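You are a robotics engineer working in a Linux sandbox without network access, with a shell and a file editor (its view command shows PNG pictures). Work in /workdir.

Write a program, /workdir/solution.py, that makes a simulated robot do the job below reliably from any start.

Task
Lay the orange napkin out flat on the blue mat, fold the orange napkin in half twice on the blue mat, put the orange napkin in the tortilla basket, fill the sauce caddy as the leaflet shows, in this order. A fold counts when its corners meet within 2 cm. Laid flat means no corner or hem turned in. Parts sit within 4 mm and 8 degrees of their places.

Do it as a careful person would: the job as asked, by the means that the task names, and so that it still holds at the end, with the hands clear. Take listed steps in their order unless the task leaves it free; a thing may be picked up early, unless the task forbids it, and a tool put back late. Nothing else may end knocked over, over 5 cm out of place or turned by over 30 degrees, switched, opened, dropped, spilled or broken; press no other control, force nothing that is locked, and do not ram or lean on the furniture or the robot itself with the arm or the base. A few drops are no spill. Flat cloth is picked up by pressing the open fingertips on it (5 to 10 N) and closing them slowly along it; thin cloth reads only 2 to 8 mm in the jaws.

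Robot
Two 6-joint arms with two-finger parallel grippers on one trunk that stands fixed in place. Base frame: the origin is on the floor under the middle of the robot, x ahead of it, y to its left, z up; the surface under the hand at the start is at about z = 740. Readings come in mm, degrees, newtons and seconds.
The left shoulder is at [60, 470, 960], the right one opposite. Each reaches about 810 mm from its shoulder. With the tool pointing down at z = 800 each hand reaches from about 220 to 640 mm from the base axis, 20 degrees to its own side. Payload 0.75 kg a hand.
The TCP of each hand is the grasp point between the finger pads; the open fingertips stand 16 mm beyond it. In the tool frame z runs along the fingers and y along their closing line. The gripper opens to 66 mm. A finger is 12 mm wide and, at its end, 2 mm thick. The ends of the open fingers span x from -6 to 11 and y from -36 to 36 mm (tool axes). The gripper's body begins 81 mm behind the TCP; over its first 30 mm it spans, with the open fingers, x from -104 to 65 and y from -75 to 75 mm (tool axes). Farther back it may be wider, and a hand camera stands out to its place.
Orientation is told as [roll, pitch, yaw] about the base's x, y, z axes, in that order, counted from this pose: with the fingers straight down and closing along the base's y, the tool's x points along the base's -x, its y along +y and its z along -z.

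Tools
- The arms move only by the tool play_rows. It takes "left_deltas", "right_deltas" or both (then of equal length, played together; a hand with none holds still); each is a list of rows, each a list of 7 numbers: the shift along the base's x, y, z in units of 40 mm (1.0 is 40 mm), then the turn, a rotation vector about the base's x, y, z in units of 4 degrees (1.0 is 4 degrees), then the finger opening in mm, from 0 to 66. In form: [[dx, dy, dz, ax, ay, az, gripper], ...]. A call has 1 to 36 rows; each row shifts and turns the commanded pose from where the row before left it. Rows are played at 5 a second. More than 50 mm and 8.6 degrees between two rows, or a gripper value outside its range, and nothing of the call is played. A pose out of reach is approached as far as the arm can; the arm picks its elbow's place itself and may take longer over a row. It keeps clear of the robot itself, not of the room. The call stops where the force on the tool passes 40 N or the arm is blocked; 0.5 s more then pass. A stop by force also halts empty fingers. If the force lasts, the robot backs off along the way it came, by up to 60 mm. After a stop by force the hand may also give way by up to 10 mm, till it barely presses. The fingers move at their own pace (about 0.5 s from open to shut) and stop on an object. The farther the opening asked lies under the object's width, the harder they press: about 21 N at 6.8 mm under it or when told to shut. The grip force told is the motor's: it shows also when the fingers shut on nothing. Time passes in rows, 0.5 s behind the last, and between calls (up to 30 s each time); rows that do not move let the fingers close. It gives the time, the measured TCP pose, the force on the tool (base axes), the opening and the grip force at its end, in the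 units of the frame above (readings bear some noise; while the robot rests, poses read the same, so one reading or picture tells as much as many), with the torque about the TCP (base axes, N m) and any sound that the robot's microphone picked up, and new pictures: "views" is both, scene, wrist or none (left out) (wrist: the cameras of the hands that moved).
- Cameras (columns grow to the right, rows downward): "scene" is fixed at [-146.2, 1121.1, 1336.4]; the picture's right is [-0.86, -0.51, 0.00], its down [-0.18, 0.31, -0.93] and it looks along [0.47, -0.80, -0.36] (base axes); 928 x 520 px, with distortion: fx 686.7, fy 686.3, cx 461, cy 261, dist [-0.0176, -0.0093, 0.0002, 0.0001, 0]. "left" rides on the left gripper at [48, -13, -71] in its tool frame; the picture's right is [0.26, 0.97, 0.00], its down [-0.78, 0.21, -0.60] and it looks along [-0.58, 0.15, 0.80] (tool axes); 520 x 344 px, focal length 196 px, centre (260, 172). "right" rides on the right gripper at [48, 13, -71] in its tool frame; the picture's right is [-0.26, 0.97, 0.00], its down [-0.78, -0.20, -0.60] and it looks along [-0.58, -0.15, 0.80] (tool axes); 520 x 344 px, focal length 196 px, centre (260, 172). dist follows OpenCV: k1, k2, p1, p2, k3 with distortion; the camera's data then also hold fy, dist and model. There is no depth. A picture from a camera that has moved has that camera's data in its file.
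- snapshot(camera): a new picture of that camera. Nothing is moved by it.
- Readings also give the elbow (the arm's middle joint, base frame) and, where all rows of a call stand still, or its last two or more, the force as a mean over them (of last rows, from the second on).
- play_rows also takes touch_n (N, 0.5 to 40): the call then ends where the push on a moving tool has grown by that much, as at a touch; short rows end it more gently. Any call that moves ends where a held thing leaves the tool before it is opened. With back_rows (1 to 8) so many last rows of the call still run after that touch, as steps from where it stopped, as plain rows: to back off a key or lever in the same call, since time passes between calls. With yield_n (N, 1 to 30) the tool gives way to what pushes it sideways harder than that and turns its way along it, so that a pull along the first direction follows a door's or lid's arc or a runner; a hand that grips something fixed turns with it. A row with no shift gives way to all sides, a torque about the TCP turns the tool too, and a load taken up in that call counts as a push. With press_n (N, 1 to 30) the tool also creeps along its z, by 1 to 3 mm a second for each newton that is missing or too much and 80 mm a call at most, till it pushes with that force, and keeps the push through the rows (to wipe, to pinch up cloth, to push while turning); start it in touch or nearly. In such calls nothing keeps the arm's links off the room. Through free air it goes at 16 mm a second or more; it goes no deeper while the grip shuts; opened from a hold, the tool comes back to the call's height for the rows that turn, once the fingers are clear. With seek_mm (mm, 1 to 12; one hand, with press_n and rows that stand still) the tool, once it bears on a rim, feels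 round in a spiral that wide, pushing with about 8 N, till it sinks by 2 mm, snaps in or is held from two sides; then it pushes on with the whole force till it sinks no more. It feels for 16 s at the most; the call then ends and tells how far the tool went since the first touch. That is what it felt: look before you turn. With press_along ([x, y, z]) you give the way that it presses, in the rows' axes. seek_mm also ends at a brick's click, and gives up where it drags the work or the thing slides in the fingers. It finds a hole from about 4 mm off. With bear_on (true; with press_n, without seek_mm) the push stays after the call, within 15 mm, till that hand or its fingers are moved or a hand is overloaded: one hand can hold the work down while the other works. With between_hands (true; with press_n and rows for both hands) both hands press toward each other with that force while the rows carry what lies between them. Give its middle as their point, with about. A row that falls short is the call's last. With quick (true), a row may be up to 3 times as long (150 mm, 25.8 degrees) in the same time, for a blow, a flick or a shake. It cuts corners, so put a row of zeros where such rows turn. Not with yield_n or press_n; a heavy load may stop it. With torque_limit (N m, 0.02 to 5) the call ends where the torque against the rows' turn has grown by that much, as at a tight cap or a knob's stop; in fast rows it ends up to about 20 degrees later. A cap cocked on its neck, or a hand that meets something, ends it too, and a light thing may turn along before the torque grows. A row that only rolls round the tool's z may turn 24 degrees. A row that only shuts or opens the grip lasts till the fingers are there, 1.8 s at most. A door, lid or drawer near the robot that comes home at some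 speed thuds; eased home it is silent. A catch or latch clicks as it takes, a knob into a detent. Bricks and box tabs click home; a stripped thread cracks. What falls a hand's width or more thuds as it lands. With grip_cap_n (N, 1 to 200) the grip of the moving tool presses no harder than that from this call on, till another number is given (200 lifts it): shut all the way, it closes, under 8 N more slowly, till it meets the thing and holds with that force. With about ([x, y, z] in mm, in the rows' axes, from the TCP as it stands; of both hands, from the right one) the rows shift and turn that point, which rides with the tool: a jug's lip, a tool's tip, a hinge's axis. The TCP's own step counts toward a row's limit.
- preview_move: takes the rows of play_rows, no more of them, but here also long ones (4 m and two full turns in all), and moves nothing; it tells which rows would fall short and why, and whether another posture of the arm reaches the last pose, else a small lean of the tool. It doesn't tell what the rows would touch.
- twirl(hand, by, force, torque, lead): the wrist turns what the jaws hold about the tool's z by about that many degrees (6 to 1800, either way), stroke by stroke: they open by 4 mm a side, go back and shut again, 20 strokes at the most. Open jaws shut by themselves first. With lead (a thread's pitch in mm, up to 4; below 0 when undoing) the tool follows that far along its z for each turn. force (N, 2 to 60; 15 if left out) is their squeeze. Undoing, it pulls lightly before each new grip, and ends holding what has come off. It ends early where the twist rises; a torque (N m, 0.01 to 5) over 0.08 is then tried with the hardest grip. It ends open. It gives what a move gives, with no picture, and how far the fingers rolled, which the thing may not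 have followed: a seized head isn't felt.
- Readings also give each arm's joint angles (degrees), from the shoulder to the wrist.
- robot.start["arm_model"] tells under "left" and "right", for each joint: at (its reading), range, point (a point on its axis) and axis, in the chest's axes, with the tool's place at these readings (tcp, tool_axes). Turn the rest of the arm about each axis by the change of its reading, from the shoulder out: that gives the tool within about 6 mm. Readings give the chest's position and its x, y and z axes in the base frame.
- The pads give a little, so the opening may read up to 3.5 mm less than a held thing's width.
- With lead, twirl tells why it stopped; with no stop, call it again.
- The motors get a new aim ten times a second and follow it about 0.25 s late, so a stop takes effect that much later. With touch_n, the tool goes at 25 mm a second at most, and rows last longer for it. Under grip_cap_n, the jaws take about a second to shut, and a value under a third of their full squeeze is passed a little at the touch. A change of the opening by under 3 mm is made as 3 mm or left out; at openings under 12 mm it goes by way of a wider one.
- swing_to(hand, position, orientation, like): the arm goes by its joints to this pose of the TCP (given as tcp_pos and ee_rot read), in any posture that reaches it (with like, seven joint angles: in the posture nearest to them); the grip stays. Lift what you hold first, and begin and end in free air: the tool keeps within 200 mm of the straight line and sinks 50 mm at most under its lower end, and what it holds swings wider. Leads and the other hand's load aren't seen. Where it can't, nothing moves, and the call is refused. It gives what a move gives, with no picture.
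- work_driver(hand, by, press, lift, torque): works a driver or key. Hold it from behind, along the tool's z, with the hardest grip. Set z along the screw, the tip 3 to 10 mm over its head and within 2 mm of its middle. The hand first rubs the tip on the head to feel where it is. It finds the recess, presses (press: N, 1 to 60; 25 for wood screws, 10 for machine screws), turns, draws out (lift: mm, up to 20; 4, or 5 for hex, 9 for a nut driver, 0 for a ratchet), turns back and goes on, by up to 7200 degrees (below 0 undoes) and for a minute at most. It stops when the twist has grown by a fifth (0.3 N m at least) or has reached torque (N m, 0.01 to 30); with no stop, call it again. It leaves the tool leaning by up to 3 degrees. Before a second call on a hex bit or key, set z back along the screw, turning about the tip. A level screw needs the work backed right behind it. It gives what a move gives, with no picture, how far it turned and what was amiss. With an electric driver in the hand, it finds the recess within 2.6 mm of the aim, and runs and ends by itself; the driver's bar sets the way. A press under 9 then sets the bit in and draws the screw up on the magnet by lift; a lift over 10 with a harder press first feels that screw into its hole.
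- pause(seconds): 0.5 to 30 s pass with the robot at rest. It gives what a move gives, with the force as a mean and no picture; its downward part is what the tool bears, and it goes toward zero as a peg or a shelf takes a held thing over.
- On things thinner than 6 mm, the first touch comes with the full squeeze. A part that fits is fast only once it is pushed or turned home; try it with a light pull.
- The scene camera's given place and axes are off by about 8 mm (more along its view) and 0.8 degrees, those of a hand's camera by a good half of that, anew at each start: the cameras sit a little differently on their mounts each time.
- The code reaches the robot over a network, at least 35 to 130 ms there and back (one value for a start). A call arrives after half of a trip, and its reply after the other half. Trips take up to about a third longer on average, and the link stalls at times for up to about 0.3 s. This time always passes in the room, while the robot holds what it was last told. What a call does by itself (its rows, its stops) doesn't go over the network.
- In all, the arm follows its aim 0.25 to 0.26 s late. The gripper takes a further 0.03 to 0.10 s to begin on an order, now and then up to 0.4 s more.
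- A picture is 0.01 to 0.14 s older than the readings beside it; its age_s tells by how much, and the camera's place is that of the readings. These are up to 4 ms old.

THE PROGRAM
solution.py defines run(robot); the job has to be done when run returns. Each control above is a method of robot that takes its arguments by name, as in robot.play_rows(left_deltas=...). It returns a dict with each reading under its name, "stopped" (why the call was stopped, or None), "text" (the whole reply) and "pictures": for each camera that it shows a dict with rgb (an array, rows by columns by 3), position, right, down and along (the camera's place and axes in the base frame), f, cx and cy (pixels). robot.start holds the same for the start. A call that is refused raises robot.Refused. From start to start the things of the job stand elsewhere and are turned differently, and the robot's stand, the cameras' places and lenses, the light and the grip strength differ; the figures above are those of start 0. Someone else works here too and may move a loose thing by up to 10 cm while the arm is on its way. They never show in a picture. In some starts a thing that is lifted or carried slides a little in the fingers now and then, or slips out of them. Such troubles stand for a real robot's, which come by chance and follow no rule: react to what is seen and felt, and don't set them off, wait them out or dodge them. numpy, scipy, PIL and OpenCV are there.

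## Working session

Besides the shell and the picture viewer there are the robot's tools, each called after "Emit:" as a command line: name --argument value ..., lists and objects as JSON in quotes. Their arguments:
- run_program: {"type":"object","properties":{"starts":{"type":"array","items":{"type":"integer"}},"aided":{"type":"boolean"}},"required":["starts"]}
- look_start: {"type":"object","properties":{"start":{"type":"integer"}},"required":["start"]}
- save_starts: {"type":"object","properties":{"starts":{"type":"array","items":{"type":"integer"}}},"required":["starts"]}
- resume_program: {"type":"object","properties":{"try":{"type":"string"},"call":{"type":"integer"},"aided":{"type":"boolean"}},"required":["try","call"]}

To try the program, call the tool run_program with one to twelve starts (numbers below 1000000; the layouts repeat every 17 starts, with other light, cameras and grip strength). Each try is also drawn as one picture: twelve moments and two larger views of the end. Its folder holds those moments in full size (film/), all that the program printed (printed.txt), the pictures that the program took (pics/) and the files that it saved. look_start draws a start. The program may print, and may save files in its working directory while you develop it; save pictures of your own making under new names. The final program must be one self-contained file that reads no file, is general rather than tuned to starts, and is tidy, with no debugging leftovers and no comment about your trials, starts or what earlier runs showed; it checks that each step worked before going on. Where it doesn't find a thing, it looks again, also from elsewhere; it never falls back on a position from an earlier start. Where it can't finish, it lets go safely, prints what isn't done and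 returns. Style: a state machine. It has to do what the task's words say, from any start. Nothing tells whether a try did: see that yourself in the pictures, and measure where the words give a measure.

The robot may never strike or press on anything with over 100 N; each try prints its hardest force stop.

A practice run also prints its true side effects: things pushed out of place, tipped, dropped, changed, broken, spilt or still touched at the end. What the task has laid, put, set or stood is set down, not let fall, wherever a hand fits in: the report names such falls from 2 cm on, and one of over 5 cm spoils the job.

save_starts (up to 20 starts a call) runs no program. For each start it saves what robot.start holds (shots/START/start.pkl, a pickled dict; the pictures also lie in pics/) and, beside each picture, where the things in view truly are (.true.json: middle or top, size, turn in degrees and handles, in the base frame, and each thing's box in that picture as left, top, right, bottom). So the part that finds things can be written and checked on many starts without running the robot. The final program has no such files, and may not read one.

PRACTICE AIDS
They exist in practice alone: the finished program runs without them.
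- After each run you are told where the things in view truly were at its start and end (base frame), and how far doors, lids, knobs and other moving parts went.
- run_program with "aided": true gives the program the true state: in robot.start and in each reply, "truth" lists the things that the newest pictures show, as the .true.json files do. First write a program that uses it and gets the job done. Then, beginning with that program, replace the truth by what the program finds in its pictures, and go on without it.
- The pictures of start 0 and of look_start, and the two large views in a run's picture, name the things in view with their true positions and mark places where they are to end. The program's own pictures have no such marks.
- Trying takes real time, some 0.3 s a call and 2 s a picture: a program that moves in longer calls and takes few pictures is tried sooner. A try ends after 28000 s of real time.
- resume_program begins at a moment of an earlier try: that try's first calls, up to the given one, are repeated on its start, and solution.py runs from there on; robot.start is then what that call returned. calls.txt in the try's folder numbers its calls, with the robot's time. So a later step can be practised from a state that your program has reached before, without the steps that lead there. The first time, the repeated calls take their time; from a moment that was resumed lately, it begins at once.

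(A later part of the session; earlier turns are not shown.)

View /workdir/tmp/a.png

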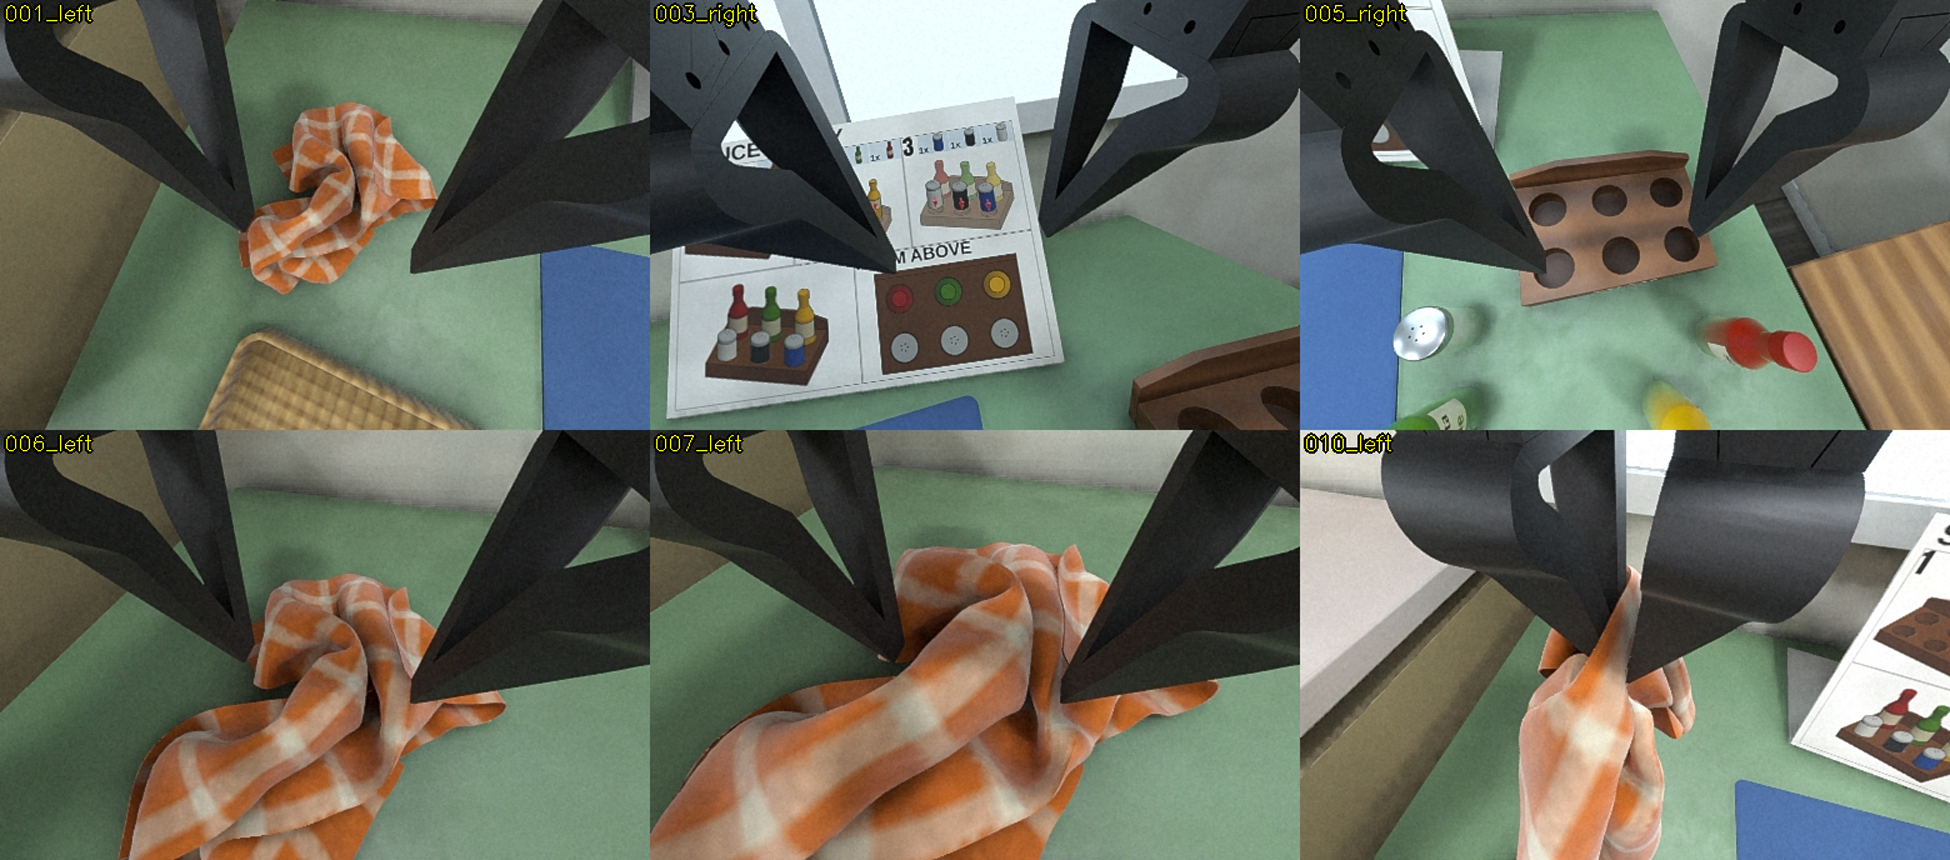

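View /workdir/tmp/b.png

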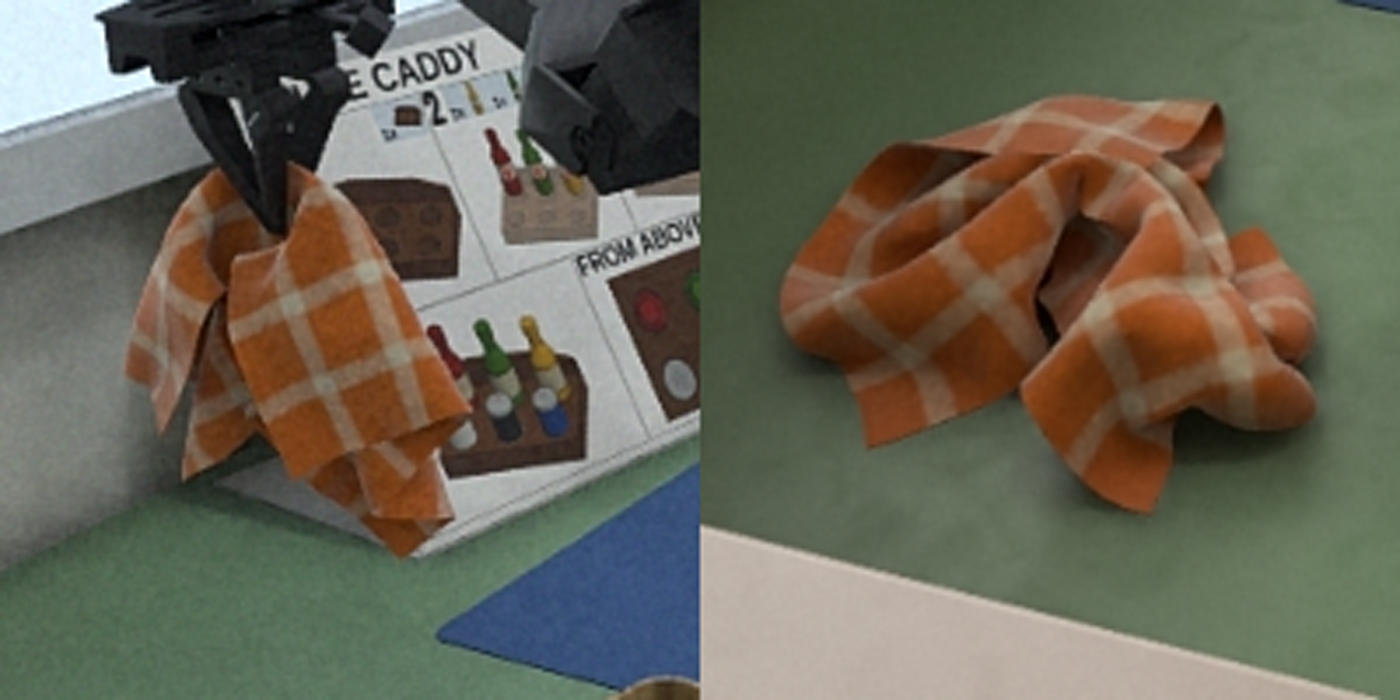

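```bash
cd /workdir; cat > dev/cal0.py <<'E'
import numpy as np, cv2, json, pickle, sys
from scipy.spatial.transform import Rotation as Rot
from scipy.optimize import least_squares
from scipy.ndimage import map_coordinates
def truth(s):
    T={}
    for c in ['scene','left','right']:
        for t in json.load(open(f'/workdir/shots/{s}/pics/000_{c}.true.json'))['things']:
            T[t['name']+('T' if 'top' in t else '')]=t
    return T
def blueness(rgb):
    f=rgb.astype(np.float32); return (f[...,2]-f[...,1])/(f.sum(2)/3+10)
def mat_edge_px(rgb):
    f=cv2.GaussianBlur(rgb.astype(np.float32),(0,0),0.8)
    r,g,b=f[...,0],f[...,1],f[...,2]
    blue=((b-g)>0.15*b)&((b-r)>0.3*b)&(b>50)
    green=(g>1.06*r)&(g>1.04*b)&(g>50)
    n,lab,st,_=cv2.connectedComponentsWithStats(blue.astype(np.uint8))
    pts=[];nrm=[]
    s=b-g
    gx=cv2.Sobel(cv2.GaussianBlur(s,(0,0),1.5),cv2.CV_32F,1,0); gy=cv2.Sobel(cv2.GaussianBlur(s,(0,0),1.5),cv2.CV_32F,0,1)
    for k in range(1,n):
        if st[k,4]<1500: continue
        for c in cv2.findContours((lab==k).astype(np.uint8),cv2.RETR_EXTERNAL,cv2.CHAIN_APPROX_NONE)[0]:
            c=c[:,0]; N=-np.c_[gx[c[:,1],c[:,0]],gy[c[:,1],c[:,0]]]; N/=np.linalg.norm(N,axis=1)[:,None]+1e-9
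            ts=np.arange(-5,5.01,0.5)
            P=c[:,None,:]+ts[None,:,None]*N[:,None,:]
            ok=(P[...,0].min(1)>1)&(P[...,1].min(1)>1)&(P[...,0].max(1)<rgb.shape[1]-2)&(P[...,1].max(1)<rgb.shape[0]-2)
            P=P[ok];c=c[ok];N=N[ok]
            o=np.round(P[:,-1]).astype(int); i=np.round(P[:,0]).astype(int)
            ok=green[o[:,1],o[:,0]]&blue[i[:,1],i[:,0]]
            P=P[ok];c=c[ok];N=N[ok]
            if not len(P): continue
            v=map_coordinates(s,[P[...,1],P[...,0]],order=1)
            u=(v-v[:,-3:].mean(1)[:,None])/(v[:,:3].mean(1)-v[:,-3:].mean(1))[:,None]
            t=np.trapezoid(u,ts,axis=1)-5
            pts.append(c+t[:,None]*N); nrm.append(N)
    return np.vstack(pts) if pts else np.zeros((0,2))
def camRp(p): 
    R=np.c_[p['right'],p['down'],p['along']]; U,_,V=np.linalg.svd(R); return U@V,np.array(p['position'],float)
def fit(p,mat,R=None,t=None,free_f=False):
    px=mat_edge_px(p['rgb'])[::2]
    if R is None: R,t=camRp(p)
    c=np.array(mat[:2]); half=np.array([190,200])
    def res(x):
        f=p['f']*(1+(x[6]/100 if free_f else 0))
        d=np.c_[(px[:,0]+.5-p['cx'])/f,(px[:,1]+.5-p['cy'])/f,np.ones(len(px))]
        Rr=Rot.from_rotvec(x[:3],degrees=True).as_matrix()@R; tt=t+x[3:6]
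        w=d@Rr.T; k=(742-tt[2])/w[:,2]; P=tt[:2]+k[:,None]*w[:,:2]-c
        q=np.abs(P)-(half-10); sd=np.linalg.norm(np.maximum(q,0),axis=1)+np.minimum(q.max(1),0)-10
        return np.r_[sd/(k/p['f']),x[:3]/5,x[3:6]/15,x[6]/5]
    x=np.zeros(7)
    for fs in (10,3,0.7): r=least_squares(res,x,loss='soft_l1' if fs>1 else 'cauchy',f_scale=fs); x=r.x
    e=res(x)[:-7]; cov=np.linalg.inv(r.jac.T@r.jac)
    return x,np.median(abs(e)),len(px),np.sqrt(np.diag(cov)),cov
if __name__=='__main__':
    np.set_printoptions(precision=1,suppress=True,linewidth=200)
    for s in range(20):
        d=pickle.load(open(f'/workdir/shots/{s}/start.pkl','rb')); T=truth(s)
        for h in ('left','right'):
            p=d['pictures'][h]
            x,e,n,sd,_=fit(p,T['blue matT']['top'])
            R,t=camRp(p); tcp=np.array(d[h+'_tcp_pos'])
            dt=t+x[3:6]+Rot.from_rotvec(x[:3],degrees=True).apply(tcp-t)-tcp
            print(s,h[0],'rot',x[:3],'cam',x[3:6],'tcp',dt,'e %.2f'%e,n,'sd',sd[:6])
E
python3 dev/cal0.py
```

```text
0 l rot [-0.8 -0.4 -1.4] cam [-5.7  0.5 -2.2] tcp [-4.9 -1.6 -2. ] e 0.07 215 sd [0.2 0.2 0.1 1.4 1.5 1.2]
0 r rot [ 0.3 -3.9 -0.9] cam [-11.1   8.1   5.1] tcp [-6.6  7.7  8.4] e 0.05 191 sd [0.3 0.3 0.1 3.1 2.1 1.7]
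1 l rot [-0.5 -3.   1.2] cam [-8.5 -5.4  2.4] tcp [-5.1 -5.   4.8] e 0.08 223 sd [0.2 0.2 0.1 1.5 1.5 0.7]
1 r rot [ 0.1  0.5 -4.5] cam [2.5 7.4 7. ] tcp [0.7 3.9 6.5] e 0.04 132 sd [0.7 0.7 0.1 6.5 5.  6.1]
2 l rot [ 0.7 -0.2  0.2] cam [ 3.4 -1.5  4.4] tcp [ 3.6 -0.4  4.8] e 0.06 192 sd [0.3 0.3 0.1 2.5 2.4 1.4]
2 r rot [-2.4 -1.4  2.4] cam [ 3.1 -0.1 -2.1] tcp [ 5.5 -1.  -0.3] e 0.05 183 sd [0.3 0.4 0.1 2.9 2.3 1.8]
3 l rot [-0.7  1.6 -1.6] cam [-1.7  2.9  5.4] tcp [-3.4  0.7  3.9] e 0.06 263 sd [0.3 0.2 0.1 1.3 2.6 1.4]
3 r rot [-2.1 -1.4  2.4] cam [ 1.6 -0.7  0.5] tcp [ 3.9 -1.4  2.2] e 0.07 90 sd [ 1.9  1.8  0.4 15.1 13.  14.8]
4 l rot [ 3.1 -2.5 -0.7] cam [4.2 1.2 0.1] tcp [7.5 4.4 3. ] e 0.07 223 sd [0.3 0.2 0.1 1.5 3.1 1.3]
4 r rot [ 3.2 -1.5 -4.6] cam [2.9 3.5 1.9] tcp [3.6 3.6 2.3] e 0.05 99 sd [ 0.6  2.2  0.4 15.8  6.  14.8]
5 l rot [-0.2  0.7  0.1] cam [ 1.4  1.7 -2.7] tcp [ 0.5  1.6 -3.3] e 0.05 183 sd [0.2 0.4 0.1 2.5 1.8 1.8]
5 r rot [-1.6 -1.4  1.1] cam [-4.9 -0.4 -1.2] tcp [-3.  -1.4  0.3] e 0.04 147 sd [0.6 0.7 0.1 6.1 4.3 4.8]
6 l rot [-1.4  3.4 -0.4] cam [ 0.1  3.7 -0.7] tcp [-4.1  1.5 -3.7] e 0.04 270 sd [0.2 0.2 0.1 1.1 1.5 1.4]
6 r rot [ 0.7  0.4 -3.6] cam [ 1.3  2.1 -3.9] tcp [-0.1 -0.  -4.4] e 0.08 226 sd [0.2 0.2 0.1 1.3 1.6 1.3]
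7 l rot [ 3.  -2.9  3. ] cam [ 2.2 -3.5 -7.5] tcp [ 4.9  2.6 -4.2] e 0.06 197 sd [0.3 0.3 0.1 2.1 2.4 1.9]
7 r rot [-0.6  2.4  2. ] cam [-1.5 -1.1 -1.5] tcp [-4.  -0.3 -3.2] e 0.06 95 sd [ 2.1  1.8  0.4 15.3 13.2 15.3]
8 l rot [-0.6  1.1  3.1] cam [ 3.8 -1.   4.5] tcp [1.6 0.7 3.5] e 0.08 222 sd [0.2 0.2 0.1 1.5 1.6 0.8]
8 r rot [ 0.7  1.4 -2.7] cam [-2.7 -5.6  1. ] tcp [-5.2 -6.8 -0.3] e 0.05 119 sd [ 0.3  1.8  0.2 13.   2.3  7.3]
9 l rot [-1.4  3.   0. ] cam [ 1.2  0.9 12.4] tcp [-2.6 -0.8  9.8] e 0.04 279 sd [0.3 0.2 0.1 1.3 3.  1.1]
9 r rot [1.9 3.5 4.8] cam [-0.1 -6.9  3.2] tcp [-3.7 -0.7  0.1] e 0.05 189 sd [0.3 0.3 0.1 2.4 1.9 2. ]
10 l rot [-2.7  2.   2.6] cam [ 2.1 -1.3 10.2] tcp [-0.9 -2.7  8. ] e 0.05 215 sd [0.2 0.2 0.1 1.6 1.6 1.1]
10 r rot [ 6.3 -0.7 -7. ] cam [1.4 2.1 1.6] tcp [0.7 4.4 0.7] e 0.03 108 sd [ 1.   1.9  0.6 13.9  9.3 13.6]
11 l rot [-0.2 -0.4 -3.6] cam [-2.5 -1.6 -5.8] tcp [-1.2 -4.7 -5.6] e 0.04 285 sd [0.3 0.2 0.1 1.  2.4 1. ]
11 r rot [-1.   0.5  3.7] cam [-1.4 -3.7  5.3] tcp [-1.2 -1.9  5.1] e 0.04 160 sd [0.6 0.5 0.1 4.9 4.1 3.9]
12 l rot [-0.6 -3.4  0.1] cam [-3.8 -6.3 -4.1] tcp [ 0.3 -6.9 -1.3] e 0.04 190 sd [0.3 0.3 0.1 2.9 2.5 1.6]
12 r rot [ 2.3 -0.1 -0.5] cam [-0.  -3.1  2.6] tcp [-0.  -0.5  2.2] e 0.07 125 sd [ 0.5  1.3  0.2 10.6  3.4  5.8]
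13 l rot [-1.5  4.3  4.3] cam [ 2.   2.6 17.2] tcp [-4.6  3.9 13.6] e 0.05 240 sd [0.2 0.2 0.1 1.5 1.6 1.1]
13 r rot [ 0.  -0.4  0.7] cam [1.2 0.8 0.2] tcp [1.9 1.4 0.5] e 0.04 100 sd [ 1.6  2.   0.3 14.4  9.2 14.4]
14 l rot [-2.1  0.   1.3] cam [-0.4 -2.  -1.3] tcp [-0.8 -3.6 -1.8] e 0.05 231 sd [0.2 0.2 0.1 1.4 1.4 0.7]
14 r rot [ 3.  -0.9 -4.3] cam [1.7 1.7 0.8] tcp [1.8 1.9 0.9] e 0.04 92 sd [ 1.9  1.9  0.3 14.8 12.  14.6]
15 l rot [-1.4  0.9  0.4] cam [-4.2  2.6  4.3] tcp [-5.4  1.2  3.2] e 0.05 280 sd [0.3 0.1 0.1 1.  2.4 1. ]
15 r rot [ 3.7  2.5 -1.7] cam [ 2.8 -2.4  4.9] tcp [-0.7  0.9  2.1] e 0.07 233 sd [0.3 0.2 0.1 1.6 2.1 1.6]
16 l rot [-0.4 -1.1 -3.1] cam [-2.2  1.2 -4. ] tcp [-0.2 -1.9 -3.1] e 0.06 216 sd [0.3 0.2 0.1 2.1 2.  1. ]
16 r rot [-2.1 -0.6 -2. ] cam [ 0.4 -1.4  1.6] tcp [ 0.6 -5.6  2.6] e 0.06 119 sd [ 0.8  1.6  0.1 13.   5.3  9. ]
17 l rot [-0.7 -0.6 -1.5] cam [ 2.1 -0.5 -8.7] tcp [ 3.2 -2.7 -8.4] e 0.05 170 sd [0.3 0.6 0.1 4.3 2.3 3.1]
17 r rot [-0.4 -3.7 -0.9] cam [-4.5 11.  -4.9] tcp [-0.3  9.7 -1.6] e 0.05 159 sd [0.7 0.4 0.1 4.4 5.  4.5]
18 l rot [-0.6 -2.8  1.4] cam [ -8.3 -11.5   3.1] tcp [ -5.2 -11.1   5.3] e 0.07 199 sd [0.3 0.2 0.1 2.  2.5 1. ]
18 r rot [ 0.4  0.7 -4.8] cam [-1.5  2.5  3.2] tcp [-3.8 -0.8  2.5] e 0.05 109 sd [ 0.3  1.7  0.2 13.3  3.   7.5]
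19 l rot [ 0.6 -0.3  0.7] cam [-0.6  1.3 -2. ] tcp [-0.5  2.6 -1.6] e 0.05 186 sd [0.3 0.4 0.1 3.  2.1 1.9]
19 r rot [-1.9 -2.2  1. ] cam [0.9 1.2 0.2] tcp [ 3.8 -0.3  2.5] e 0.04 189 sd [0.3 0.3 0.1 2.1 2.1 1.6]
```

```bash
cd /workdir; cat > dev/base0.py <<'E'
import numpy as np, time, pickle, os, json
from scipy.spatial.transform import Rotation as Rot
R0=np.diag([-1.,1,-1])
SH={'left':np.array([60,470,960.]),'right':np.array([60,-470,960.])}
def rot_of(rpy): return Rot.from_euler('xyz',rpy,degrees=True).as_matrix()@R0
def tool(yaw,tilt=0,roll=0):
    "yaw: heading; tilt>0: fingers point along heading"
    return Rot.from_euler('xyz',[roll,-tilt,yaw],degrees=True).as_matrix()@R0
def wrist_r(h,p,R): return np.linalg.norm(np.array(p)-200*R[:,2]-SH[h])
def heading(h,p): return np.degrees(np.arctan2(p[1]-SH[h][1],p[0]-SH[h][0]))
def reach_tool(h,p,yaw=None,t0=0,lim=585):
    if yaw is None: yaw=heading(h,p)
    for t in np.arange(t0,100,2):
        if wrist_r(h,p,tool(yaw,t))<lim: return tool(yaw,t)
    print('NO REACH',h,p,yaw); return tool(yaw,60)
class B:
    def __init__(s,robot):
        s.r=robot; s.last=robot.start; s.g={h:66 if robot.start[h+'_gripper_width']>12 else 0 for h in('left','right')}; s.log=[]; s.t0=time.time(); s.truth={}; s.tr(robot.start)
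    def tr(s,r):
        for t in r.get('truth',[]) or []: s.truth[t['name']+('T' if 'top' in t else '')]=t
    def corners(s): return np.array(s.truth['orange napkin']['own_corners'])
    def pos(s,h): return np.array(s.last[h+'_tcp_pos'])
    def rot(s,h): return rot_of(s.last[h+'_ee_rot'])
    def call(s,name,**k):
        t=time.time(); r=getattr(s.r,name)(**k)
        if 'left_tcp_pos' in r: s.last=r
        s.log.append((name,k,r)); s.tr(r)
        n=[t for t in r.get('truth',[]) or [] if 'napkin' in t['name']]
        print(len(s.log),name,'w%.0f'%(time.time()-t),'t',r.get('t'),r.get('stopped') or '',*[(h[0],r.get(h+'_tcp_pos'),r.get(h+'_ee_rot'),r.get(h+'_force'),r.get(h+'_gripper_width')) for h in('left','right') if h+'_deltas' in k],
              (np.array(n[0]['own_corners'],int).tolist(),n[0]['lies_open']) if n else '',flush=True)
        return r
    def path(s,ways,speed=40,views=None,hold=0,**k):
        "ways: {hand:[(p,R,g),...]} equal lengths"
        cur={h:(s.pos(h),s.rot(h),s.g[h]) for h in ways}; rows={h:[] for h in ways}
        for i in range(len(next(iter(ways.values())))):
            seg={};n=1
            for h in ways:
                p,R,g=ways[h][i]; p0,Ra,g0=cur[h]
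                p=p0 if p is None else np.array(p,float); R=Ra if R is None else R; g=g0 if g is None else g
                d=p-p0; w=Rot.from_matrix(R@Ra.T).as_rotvec(degrees=True); seg[h]=(d,w,g); cur[h]=(p,R,g); s.g[h]=g
                sp=speed[i] if np.iterable(speed) else speed
                n=int(max(n,np.ceil(np.linalg.norm(d)/sp),np.ceil(np.linalg.norm(w)/8)))
            for h in ways:
                d,w,g=seg[h]; rows[h]+=[[float(v) for v in (*(d/n/40),*(w/n/4),g)]]*n
        for h in ways: rows[h]+=[[0,0,0,0,0,0,float(s.g[h])]]*hold
        N=len(rows[h])
        for a in range(0,N,36):
            kk=dict(k)
            if views and a+36>=N: kk['views']=views
            r=s.call('play_rows',**{h+'_deltas':rows[h][a:a+36] for h in ways},**kk)
        return r
    def go(s,h,p,R=None,g=None,**k): return s.path({h:[(p,R,g)]},**k)
    def save(s): pickle.dump(s.log,open('log.pkl','wb'))
E
cat dev/base0.py > solution.py; cat >> solution.py <<'E'
def run(robot):
    b=B(robot)
    m=np.array(b.truth['blue matT']['top'])
    try:
        L=[([330,150,950],-45,-10),([430,150,930],-45,0),([300,150,900],0,0),([380,150,900],-90,0),([520,160,880],-30,10),([400,60,900],-50,20),([300,150,820],-50,10),([430,150,930],-45,0),([300,100,1050],-20,-15)]
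        for p,y,t in L:
            q=[p[0],-p[1]-60,max(p[2],880)]
            b.path({'left':[(p,tool(y,t),None)],'right':[(q,tool(-y,t),None)]},views='wrist')
            b.path({'left':[(p,tool(y,t),None)],'right':[(q,tool(-y,t),None)]})
    finally: b.save()
E
```

```text
(no output)
```

Emit:
run_program --starts '[1,7,9,13]' --aided true

```text
start 1: the program ran to its end; ended at 23 s after 18 calls; force stops 0; side effects: none; picture: runs/003_start1/film.png
truly, at the start (base frame, mm): orange napkin middle [632.0, 350.0, 757.0], its own corners [[578.0, 420.0, 750.0], [616.0, 300.0, 742.0], [625.0, 305.0, 773.0], [661.0, 452.0, 741.0]], 29% lying open; blue mat top [435.0, -25.0, 742.0], turned -90.0 degrees; tortilla basket top [371.0, 336.0, 745.0], turned -105.0 degrees; sauce caddy middle [524.0, -326.0, 770.0], turned 4.0 degrees; red sauce bottle middle [431.0, -456.0, 801.0], turned -97.0 degrees; green sauce bottle middle [525.0, -538.0, 801.0], turned -116.0 degrees; yellow sauce bottle middle [304.0, -421.0, 801.0], turned -2.0 degrees; salt shaker middle [319.0, -536.0, 774.0], turned -150.0 degrees; pepper shaker middle [358.0, -344.0, 774.0], turned -111.0 degrees; chili shaker middle [305.0, -280.0, 774.0], turned 34.0 degrees; tortilla basket middle [371.0, 336.0, 757.0], turned -105.0 degrees
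truly, at the end (base frame, mm): orange napkin middle [632.0, 350.0, 757.0], its own corners [[578.0, 420.0, 750.0], [616.0, 300.0, 742.0], [625.0, 305.0, 773.0], [661.0, 452.0, 741.0]], 29% lying open; blue mat top [435.0, -25.0, 742.0], turned -90.0 degrees; tortilla basket top [371.0, 336.0, 745.0], turned -105.0 degrees; sauce caddy middle [524.0, -326.0, 770.0], turned 4.0 degrees; red sauce bottle middle [431.0, -456.0, 801.0], turned -97.0 degrees; green sauce bottle middle [525.0, -538.0, 801.0], turned -116.0 degrees; yellow sauce bottle middle [304.0, -421.0, 801.0], turned -2.0 degrees; salt shaker middle [319.0, -536.0, 774.0], turned -150.0 degrees; pepper shaker middle [358.0, -344.0, 774.0], turned -111.0 degrees; chili shaker middle [305.0, -280.0, 774.0], turned 34.0 degrees; tortilla basket middle [371.0, 336.0, 757.0], turned -105.0 degrees
29)
9 play_rows w4 t 12.9  ('l', [516.3, 160.9, 875.0], [1.1, -8.9, -30.3], [-5.4, 3.0, -0.2], 66.1) ('r', [516.3, -219.7, 878.6], [-1.4, -9.0, 30.6], [-5.3, -2.6, -0.1], 66.1) ([[578, 420, 750], [616, 300, 742], [625, 305, 773], [661, 452, 741]], 0.29)
10 play_rows w2 t 13.7  ('l', [519.8, 160.2, 876.6], [0.3, -9.5, -29.6], [-4.6, 3.7, -0.7], 66.1) ('r', [520.5, -220.8, 879.3], [0.0, -9.8, 29.3], [-5.5, -2.7, -0.6], 66.1) ([[578, 420, 750], [616, 300, 742], [625, 305, 773], [661, 452, 741]], 0.29)
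11 play_rows w3 t 15.1  ('l', [404.9, 58.4, 896.1], [-0.6, -19.9, -49.5], [3.6, -4.4, -0.8], 66.1) ('r', [406.4, -119.3, 891.6], [0.4, -19.8, 49.4], [4.2, 4.5, 0.2], 66.1) ([[578, 420, 750], [616, 300, 742], [625, 305, 773], [661, 452, 741]], 0.29)
12 play_rows w1 t 15.9  ('l', [403.3, 61.4, 900.2], [0.2, -20.3, -50.2], [3.2, -5.4, -0.6], 66.1) ('r', [401.4, -120.8, 900.8], [-0.1, -20.2, 50.0], [3.7, 3.3, -0.8], 66.1) ([[578, 420, 750], [616, 300, 742], [625, 305, 773], [661, 452, 741]], 0.29)
13 play_rows w3 t 17.4  ('l', [298.1, 151.0, 827.4], [0.1, -10.4, -50.0], [3.8, -2.6, -1.7], 66.1) ('r', [299.5, -209.9, 890.0], [-0.1, -10.5, 50.2], [4.2, 3.0, -1.3], 66.1) ([[578, 420, 750], [616, 300, 742], [625, 305, 773], [661, 452, 741]], 0.29)
14 play_rows w1 t 18.1  ('l', [298.7, 150.1, 826.1], [0.1, -10.8, -50.0], [-1.9, 1.4, 1.1], 66.1) ('r', [299.5, -208.7, 886.7], [0.1, -10.9, 50.1], [0.6, 0.3, 1.6], 66.1) ([[578, 420, 750], [616, 300, 742], [625, 305, 773], [661, 452, 741]], 0.29)
15 play_rows w4 t 19.7  ('l', [426.3, 149.8, 924.9], [-0.3, 0.4, -45.2], [-4.1, 3.8, -1.1], 66.1) ('r', [425.2, -209.9, 923.5], [0.2, 0.9, 45.0], [-4.4, -2.3, -1.1], 66.1) ([[578, 420, 750], [616, 300, 742], [625, 305, 773], [661, 452, 741]], 0.29)
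16 play_rows w1 t 20.5  ('l', [430.1, 148.0, 931.1], [-0.3, 0.4, -45.1], [-4.9, 4.3, -2.0], 66.1) ('r', [429.6, -209.0, 927.5], [0.1, 0.4, 45.0], [-3.6, -1.8, -0.2], 66.1) ([[578, 420, 750], [616, 300, 742], [625, 305, 773], [661, 452, 741]], 0.29)
17 play_rows w4 t 22.1  ('l', [305.9, 100.1, 1039.9], [1.8, 15.3, -19.9], [-1.0, 1.3, -1.3], 66.1) ('r', [309.5, -163.1, 1043.9], [-1.7, 15.4, 19.9], [-1.2, -0.5, -2.2], 66.1) ([[578, 420, 750], [616, 300, 742], [625, 305, 773], [661, 452, 741]], 0.29)
18 play_rows w1 t 22.8  ('l', [301.6, 98.8, 1051.2], [0.2, 14.9, -19.6], [1.5, -1.6, 0.0], 66.1) ('r', [301.9, -157.4, 1054.6], [0.4, 14.1, 19.8], [3.6, 3.7, 1.3], 66.1) ([[578, 420, 750], [616, 300, 742], [625, 305, 773], [661, 452, 741]], 0.29)

start 7: the program ran to its end; ended at 24 s after 18 calls; force stops 0; side effects: none; picture: runs/003_start7/film.png
truly, at the start (base frame, mm): orange napkin middle [664.0, 321.0, 757.0], its own corners [[572.0, 371.0, 752.0], [631.0, 256.0, 742.0], [662.0, 281.0, 772.0], [686.0, 397.0, 741.0]], 29% lying open; blue mat top [485.0, -75.0, 742.0], turned -90.0 degrees; tortilla basket top [396.0, 308.0, 745.0], turned -89.0 degrees; sauce caddy middle [626.0, -377.0, 771.0], turned 51.0 degrees; red sauce bottle middle [320.0, -448.0, 801.0], turned -134.0 degrees; green sauce bottle middle [533.0, -607.0, 801.0], turned 72.0 degrees; yellow sauce bottle middle [419.0, -385.0, 801.0], turned -6.0 degrees; salt shaker middle [372.0, -513.0, 774.0], turned -80.0 degrees; pepper shaker middle [424.0, -324.0, 774.0], turned -47.0 degrees; chili shaker middle [330.0, -320.0, 774.0], turned -116.0 degrees; tortilla basket middle [396.0, 308.0, 757.0], turned -89.0 degrees
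truly, at the end (base frame, mm): orange napkin middle [664.0, 321.0, 757.0], its own corners [[572.0, 371.0, 752.0], [631.0, 256.0, 742.0], [662.0, 281.0, 772.0], [686.0, 397.0, 741.0]], 29% lying open; blue mat top [485.0, -75.0, 742.0], turned -90.0 degrees; tortilla basket top [396.0, 308.0, 745.0], turned -89.0 degrees; sauce caddy middle [626.0, -377.0, 771.0], turned 51.0 degrees; red sauce bottle middle [320.0, -448.0, 801.0], turned -134.0 degrees; green sauce bottle middle [533.0, -607.0, 801.0], turned 72.0 degrees; yellow sauce bottle middle [419.0, -385.0, 801.0], turned -6.0 degrees; salt shaker middle [372.0, -513.0, 774.0], turned -80.0 degrees; pepper shaker middle [424.0, -324.0, 774.0], turned -47.0 degrees; chili shaker middle [330.0, -320.0, 774.0], turned -116.0 degrees; tortilla basket middle [396.0, 308.0, 757.0], turned -89.0 degrees
 0.29)
9 play_rows w4 t 13.6  ('l', [511.7, 158.7, 873.4], [0.8, -8.8, -30.8], [-5.1, 4.0, 0.3], 66.0) ('r', [516.5, -222.0, 877.4], [-1.0, -9.2, 30.5], [-4.9, -2.6, 0.0], 66.0) ([[572, 371, 752], [631, 256, 742], [662, 281, 772], [686, 397, 741]], 0.29)
10 play_rows w2 t 14.4  ('l', [520.5, 161.0, 878.0], [0.4, -9.8, -29.6], [-5.9, 3.2, -0.5], 66.0) ('r', [520.7, -219.5, 879.0], [-0.3, -9.7, 29.8], [-6.3, -3.3, -0.4], 66.0) ([[572, 371, 752], [631, 256, 742], [662, 281, 772], [686, 397, 741]], 0.29)
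11 play_rows w4 t 15.9  ('l', [405.2, 59.5, 895.3], [-0.8, -19.3, -49.1], [3.4, -5.1, -0.5], 66.0) ('r', [405.7, -121.2, 894.8], [0.7, -19.8, 49.1], [4.2, 4.3, -1.0], 66.0) ([[572, 371, 752], [631, 256, 742], [662, 281, 772], [686, 397, 741]], 0.29)
12 play_rows w1 t 16.8  ('l', [401.8, 61.8, 900.4], [0.1, -20.1, -50.1], [3.8, -3.2, -0.5], 66.0) ('r', [401.5, -120.5, 899.9], [-0.2, -20.2, 49.9], [3.5, 3.9, -1.0], 66.0) ([[572, 371, 752], [631, 256, 742], [662, 281, 772], [686, 397, 741]], 0.29)
13 play_rows w4 t 18.2  ('l', [299.3, 150.1, 826.1], [0.2, -10.7, -50.4], [3.4, -2.8, -2.2], 66.0) ('r', [301.3, -209.6, 885.9], [-0.1, -10.8, 50.3], [3.7, 2.6, -0.9], 66.0) ([[572, 371, 752], [631, 256, 742], [662, 281, 772], [686, 397, 741]], 0.29)
14 play_rows w1 t 19.1  ('l', [298.3, 150.8, 825.5], [0.0, -10.7, -50.1], [-1.9, 0.9, 1.9], 66.0) ('r', [298.6, -210.9, 884.3], [0.1, -10.4, 50.1], [1.0, 0.7, 1.4], 66.0) ([[572, 371, 752], [631, 256, 742], [662, 281, 772], [686, 397, 741]], 0.29)
15 play_rows w4 t 20.7  ('l', [427.1, 147.7, 926.0], [-0.1, 0.1, -44.6], [-4.5, 3.7, 1.5], 66.0) ('r', [423.8, -208.7, 925.3], [0.4, 0.4, 44.8], [-3.9, -3.7, -0.7], 66.0) ([[572, 371, 752], [631, 256, 742], [662, 281, 772], [686, 397, 741]], 0.29)
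16 play_rows w1 t 21.5  ('l', [430.5, 149.0, 930.7], [-0.1, 0.5, -45.0], [-4.1, 4.1, -0.7], 66.0) ('r', [429.9, -208.6, 929.9], [0.0, 0.2, 45.3], [-4.5, -2.4, -0.6], 66.0) ([[572, 371, 752], [631, 256, 742], [662, 281, 772], [686, 397, 741]], 0.29)
17 play_rows w4 t 23.2  ('l', [305.0, 99.6, 1046.5], [1.3, 14.8, -20.3], [-2.5, 3.3, -1.6], 66.0) ('r', [309.3, -161.6, 1044.8], [-1.9, 15.6, 19.8], [-0.3, 0.4, -1.7], 66.0) ([[572, 371, 752], [631, 256, 742], [662, 281, 772], [686, 397, 741]], 0.29)
18 play_rows w2 t 24.1  ('l', [301.1, 96.9, 1047.0], [0.0, 15.1, -19.9], [4.9, -5.8, 1.9], 66.0) ('r', [301.3, -157.9, 1054.4], [0.3, 14.6, 19.7], [4.7, 3.8, 1.8], 66.0) ([[572, 371, 752], [631, 256, 742], [662, 281, 772], [686, 397, 741]], 0.29)

start 9: the program ran to its end; ended at 24 s after 18 calls; force stops 0; side effects: none; picture: runs/003_start9/film.png
truly, at the start (base frame, mm): orange napkin middle [587.0, 296.0, 753.0], its own corners [[525.0, 366.0, 755.0], [542.0, 254.0, 742.0], [633.0, 287.0, 770.0], [664.0, 394.0, 741.0]], 32% lying open; blue mat top [435.0, -25.0, 742.0], turned -90.0 degrees; tortilla basket top [365.0, 345.0, 745.0], turned -99.0 degrees; sauce caddy middle [468.0, -459.0, 770.0], turned -111.0 degrees; red sauce bottle middle [327.0, -444.0, 801.0], turned -94.0 degrees; green sauce bottle middle [504.0, -286.0, 801.0], turned -124.0 degrees; yellow sauce bottle middle [268.0, -276.0, 801.0], turned -46.0 degrees; salt shaker middle [249.0, -380.0, 774.0], turned -177.0 degrees; pepper shaker middle [261.0, -466.0, 774.0], turned 154.0 degrees; chili shaker middle [319.0, -373.0, 774.0], turned -65.0 degrees; tortilla basket middle [365.0, 345.0, 757.0], turned -99.0 degrees
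truly, at the end (base frame, mm): orange napkin middle [587.0, 296.0, 753.0], its own corners [[525.0, 366.0, 755.0], [542.0, 254.0, 742.0], [633.0, 287.0, 770.0], [664.0, 394.0, 741.0]], 32% lying open; blue mat top [435.0, -25.0, 742.0], turned -90.0 degrees; tortilla basket top [365.0, 345.0, 745.0], turned -99.0 degrees; sauce caddy middle [468.0, -459.0, 770.0], turned -111.0 degrees; red sauce bottle middle [327.0, -444.0, 801.0], turned -94.0 degrees; green sauce bottle middle [504.0, -286.0, 801.0], turned -124.0 degrees; yellow sauce bottle middle [268.0, -276.0, 801.0], turned -46.0 degrees; salt shaker middle [249.0, -380.0, 774.0], turned -177.0 degrees; pepper shaker middle [261.0, -466.0, 774.0], turned 154.0 degrees; chili shaker middle [319.0, -373.0, 774.0], turned -65.0 degrees; tortilla basket middle [365.0, 345.0, 757.0], turned -99.0 degrees
2)
9 play_rows w5 t 13.3  ('l', [515.9, 160.2, 875.8], [1.2, -9.0, -30.5], [-5.9, 3.0, -0.4], 66.0) ('r', [514.1, -219.7, 875.5], [-1.0, -9.2, 30.6], [-4.2, -2.6, -0.4], 66.0) ([[525, 366, 755], [542, 254, 742], [633, 287, 770], [664, 394, 741]], 0.32)
10 play_rows w2 t 14.1  ('l', [520.7, 159.5, 879.6], [0.1, -9.7, -29.4], [-6.0, 3.7, 0.2], 66.0) ('r', [520.7, -220.5, 879.9], [0.0, -10.0, 29.4], [-4.7, -2.5, 0.2], 66.0) ([[525, 366, 755], [542, 254, 742], [633, 287, 770], [664, 394, 741]], 0.32)
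11 play_rows w3 t 15.4  ('l', [404.6, 59.4, 892.8], [-0.5, -19.6, -49.5], [4.4, -4.2, -0.8], 66.0) ('r', [404.9, -122.7, 893.0], [0.4, -19.4, 49.6], [4.0, 3.1, -1.1], 66.0) ([[525, 366, 755], [542, 254, 742], [633, 287, 770], [664, 394, 741]], 0.32)
12 play_rows w1 t 16.2  ('l', [403.0, 62.1, 900.6], [0.3, -20.1, -50.1], [4.3, -2.9, -0.5], 66.0) ('r', [401.2, -120.6, 900.3], [0.0, -20.0, 50.2], [4.0, 3.4, -1.9], 66.0) ([[525, 366, 755], [542, 254, 742], [633, 287, 770], [664, 394, 741]], 0.32)
13 play_rows w3 t 17.6  ('l', [297.2, 150.1, 827.8], [-0.1, -10.6, -50.1], [2.2, -1.9, -2.3], 66.0) ('r', [300.7, -207.2, 888.3], [-0.1, -10.7, 50.0], [2.4, 2.9, -1.4], 66.0) ([[525, 366, 755], [542, 254, 742], [633, 287, 770], [664, 394, 741]], 0.32)
14 play_rows w1 t 18.4  ('l', [297.4, 151.1, 825.5], [0.0, -10.6, -50.0], [-1.7, 1.9, 1.2], 66.0) ('r', [297.9, -209.7, 885.0], [0.0, -10.6, 49.9], [0.9, 0.6, -0.1], 66.0) ([[525, 366, 755], [542, 254, 742], [633, 287, 770], [664, 394, 741]], 0.32)
15 play_rows w5 t 20.2  ('l', [428.3, 148.1, 925.6], [-0.2, 0.5, -45.2], [-4.7, 3.9, -1.5], 66.0) ('r', [427.1, -211.3, 925.0], [0.3, 0.4, 45.0], [-4.0, -2.7, -0.5], 66.0) ([[525, 366, 755], [542, 254, 742], [633, 287, 770], [664, 394, 741]], 0.32)
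16 play_rows w2 t 21.1  ('l', [429.3, 148.4, 926.5], [-0.1, 0.5, -45.2], [-4.4, 2.3, -0.8], 66.0) ('r', [430.4, -210.6, 930.4], [-0.1, 0.3, 45.2], [-1.7, -1.9, -0.3], 66.0) ([[525, 366, 755], [542, 254, 742], [633, 287, 770], [664, 394, 741]], 0.32)
17 play_rows w4 t 22.7  ('l', [307.5, 101.8, 1048.6], [1.4, 14.5, -19.9], [-1.2, 3.1, -0.8], 66.0) ('r', [305.3, -159.1, 1042.2], [-1.6, 15.2, 20.1], [-0.1, 0.7, -1.9], 66.0) ([[525, 366, 755], [542, 254, 742], [633, 287, 770], [664, 394, 741]], 0.32)
18 play_rows w2 t 23.7  ('l', [302.6, 97.3, 1048.7], [0.0, 15.2, -19.4], [5.6, -6.0, 2.3], 66.0) ('r', [299.9, -157.7, 1052.5], [0.0, 15.0, 19.7], [3.3, 4.0, 0.6], 66.0) ([[525, 366, 755], [542, 254, 742], [633, 287, 770], [664, 394, 741]], 0.32)

start 13: the program ran to its end; ended at 23 s after 18 calls; force stops 0; side effects: none; picture: runs/003_start13/film.png
truly, at the start (base frame, mm): orange napkin middle [631.0, 324.0, 757.0], its own corners [[590.0, 429.0, 741.0], [584.0, 293.0, 741.0], [693.0, 325.0, 758.0], [682.0, 424.0, 741.0]], 31% lying open; blue mat top [435.0, -25.0, 742.0], turned -90.0 degrees; tortilla basket top [373.0, 314.0, 745.0], turned -86.0 degrees; sauce caddy middle [564.0, -359.0, 770.0], turned -5.0 degrees; red sauce bottle middle [361.0, -541.0, 801.0], turned -160.0 degrees; green sauce bottle middle [345.0, -349.0, 801.0], turned 97.0 degrees; yellow sauce bottle middle [272.0, -303.0, 801.0], turned 92.0 degrees; salt shaker middle [433.0, -493.0, 774.0], turned 40.0 degrees; pepper shaker middle [279.0, -420.0, 774.0], turned 88.0 degrees; chili shaker middle [411.0, -324.0, 774.0], turned 88.0 degrees; tortilla basket middle [373.0, 314.0, 757.0], turned -86.0 degrees; sauce caddy leaflet middle [780.0, -271.0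, 873.0], turned -90.0 degrees
truly, at the end (base frame, mm): orange napkin middle [631.0, 324.0, 757.0], its own corners [[590.0, 429.0, 741.0], [584.0, 293.0, 741.0], [693.0, 325.0, 758.0], [682.0, 424.0, 741.0]], 31% lying open; blue mat top [435.0, -25.0, 742.0], turned -90.0 degrees; tortilla basket top [373.0, 314.0, 745.0], turned -86.0 degrees; sauce caddy middle [564.0, -359.0, 770.0], turned -5.0 degrees; red sauce bottle middle [361.0, -541.0, 801.0], turned -160.0 degrees; green sauce bottle middle [345.0, -349.0, 801.0], turned 97.0 degrees; yellow sauce bottle middle [272.0, -303.0, 801.0], turned 92.0 degrees; salt shaker middle [433.0, -493.0, 774.0], turned 40.0 degrees; pepper shaker middle [279.0, -420.0, 774.0], turned 88.0 degrees; chili shaker middle [411.0, -324.0, 774.0], turned 88.0 degrees; tortilla basket middle [373.0, 314.0, 757.0], turned -86.0 degrees
9 play_rows w4 t 13.1  ('l', [516.5, 162.1, 875.1], [0.8, -8.7, -30.0], [-5.5, 3.0, -0.6], 65.9) ('r', [517.6, -221.3, 875.7], [-1.0, -8.7, 30.2], [-5.4, -2.6, -0.6], 65.9) ([[590, 429, 741], [584, 293, 741], [693, 325, 758], [682, 424, 741]], 0.31)
10 play_rows w2 t 13.9  ('l', [519.2, 159.1, 875.8], [0.3, -9.5, -29.6], [-3.6, 2.7, -1.6], 65.9) ('r', [521.3, -218.2, 877.3], [-0.4, -9.9, 29.6], [-1.3, 0.5, -0.2], 65.9) ([[590, 429, 741], [584, 293, 741], [693, 325, 758], [682, 424, 741]], 0.31)
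11 play_rows w4 t 15.4  ('l', [405.8, 62.0, 897.3], [-0.4, -20.2, -49.5], [4.2, -5.0, -0.3], 65.9) ('r', [404.1, -123.1, 897.1], [0.7, -19.7, 49.3], [3.7, 4.9, -0.7], 65.9) ([[590, 429, 741], [584, 293, 741], [693, 325, 758], [682, 424, 741]], 0.31)
12 play_rows w1 t 16.2  ('l', [402.3, 61.1, 899.7], [-0.1, -20.2, -50.0], [4.4, -3.1, -0.5], 65.9) ('r', [401.0, -121.4, 900.3], [0.0, -20.0, 50.2], [3.8, 2.5, -1.7], 65.9) ([[590, 429, 741], [584, 293, 741], [693, 325, 758], [682, 424, 741]], 0.31)
13 play_rows w4 t 17.6  ('l', [298.1, 150.8, 827.1], [0.2, -10.3, -50.2], [2.3, -3.2, -2.1], 65.9) ('r', [301.5, -208.7, 887.9], [0.0, -10.8, 50.0], [3.3, 2.2, -1.2], 65.9) ([[590, 429, 741], [584, 293, 741], [693, 325, 758], [682, 424, 741]], 0.31)
14 play_rows w2 t 18.6  ('l', [298.3, 148.5, 826.9], [-0.2, -10.9, -50.0], [-1.1, 1.6, 1.5], 65.9) ('r', [299.7, -209.7, 885.2], [-0.2, -10.8, 49.9], [-0.1, -0.2, 2.1], 65.9) ([[590, 429, 741], [584, 293, 741], [693, 325, 758], [682, 424, 741]], 0.31)
15 play_rows w4 t 20.1  ('l', [426.8, 150.0, 925.0], [-0.2, 0.4, -44.9], [-3.7, 3.6, 0.0], 65.9) ('r', [424.7, -210.3, 924.0], [0.3, 0.7, 45.1], [-3.3, -3.2, -0.7], 65.9) ([[590, 429, 741], [584, 293, 741], [693, 325, 758], [682, 424, 741]], 0.31)
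16 play_rows w1 t 20.9  ('l', [429.9, 147.7, 929.8], [-0.2, 0.4, -45.1], [-4.5, 3.9, -0.8], 65.9) ('r', [430.0, -209.1, 930.3], [0.2, 0.1, 45.2], [-4.7, -2.7, 0.0], 65.9) ([[590, 429, 741], [584, 293, 741], [693, 325, 758], [682, 424, 741]], 0.31)
17 play_rows w4 t 22.5  ('l', [306.4, 100.7, 1041.4], [1.9, 15.3, -19.7], [-0.4, 1.5, -2.5], 65.9) ('r', [307.1, -159.0, 1042.9], [-1.7, 15.5, 20.3], [-0.5, -0.1, -2.0], 65.9) ([[590, 429, 741], [584, 293, 741], [693, 325, 758], [682, 424, 741]], 0.31)
18 play_rows w1 t 23.3  ('l', [301.9, 98.4, 1050.5], [-0.1, 15.1, -20.1], [2.3, -2.3, -1.3], 65.9) ('r', [301.5, -157.6, 1054.8], [0.2, 14.6, 19.6], [4.0, 4.7, 2.1], 65.9) ([[590, 429, 741], [584, 293, 741], [693, 325, 758], [682, 424, 741]], 0.31)
```

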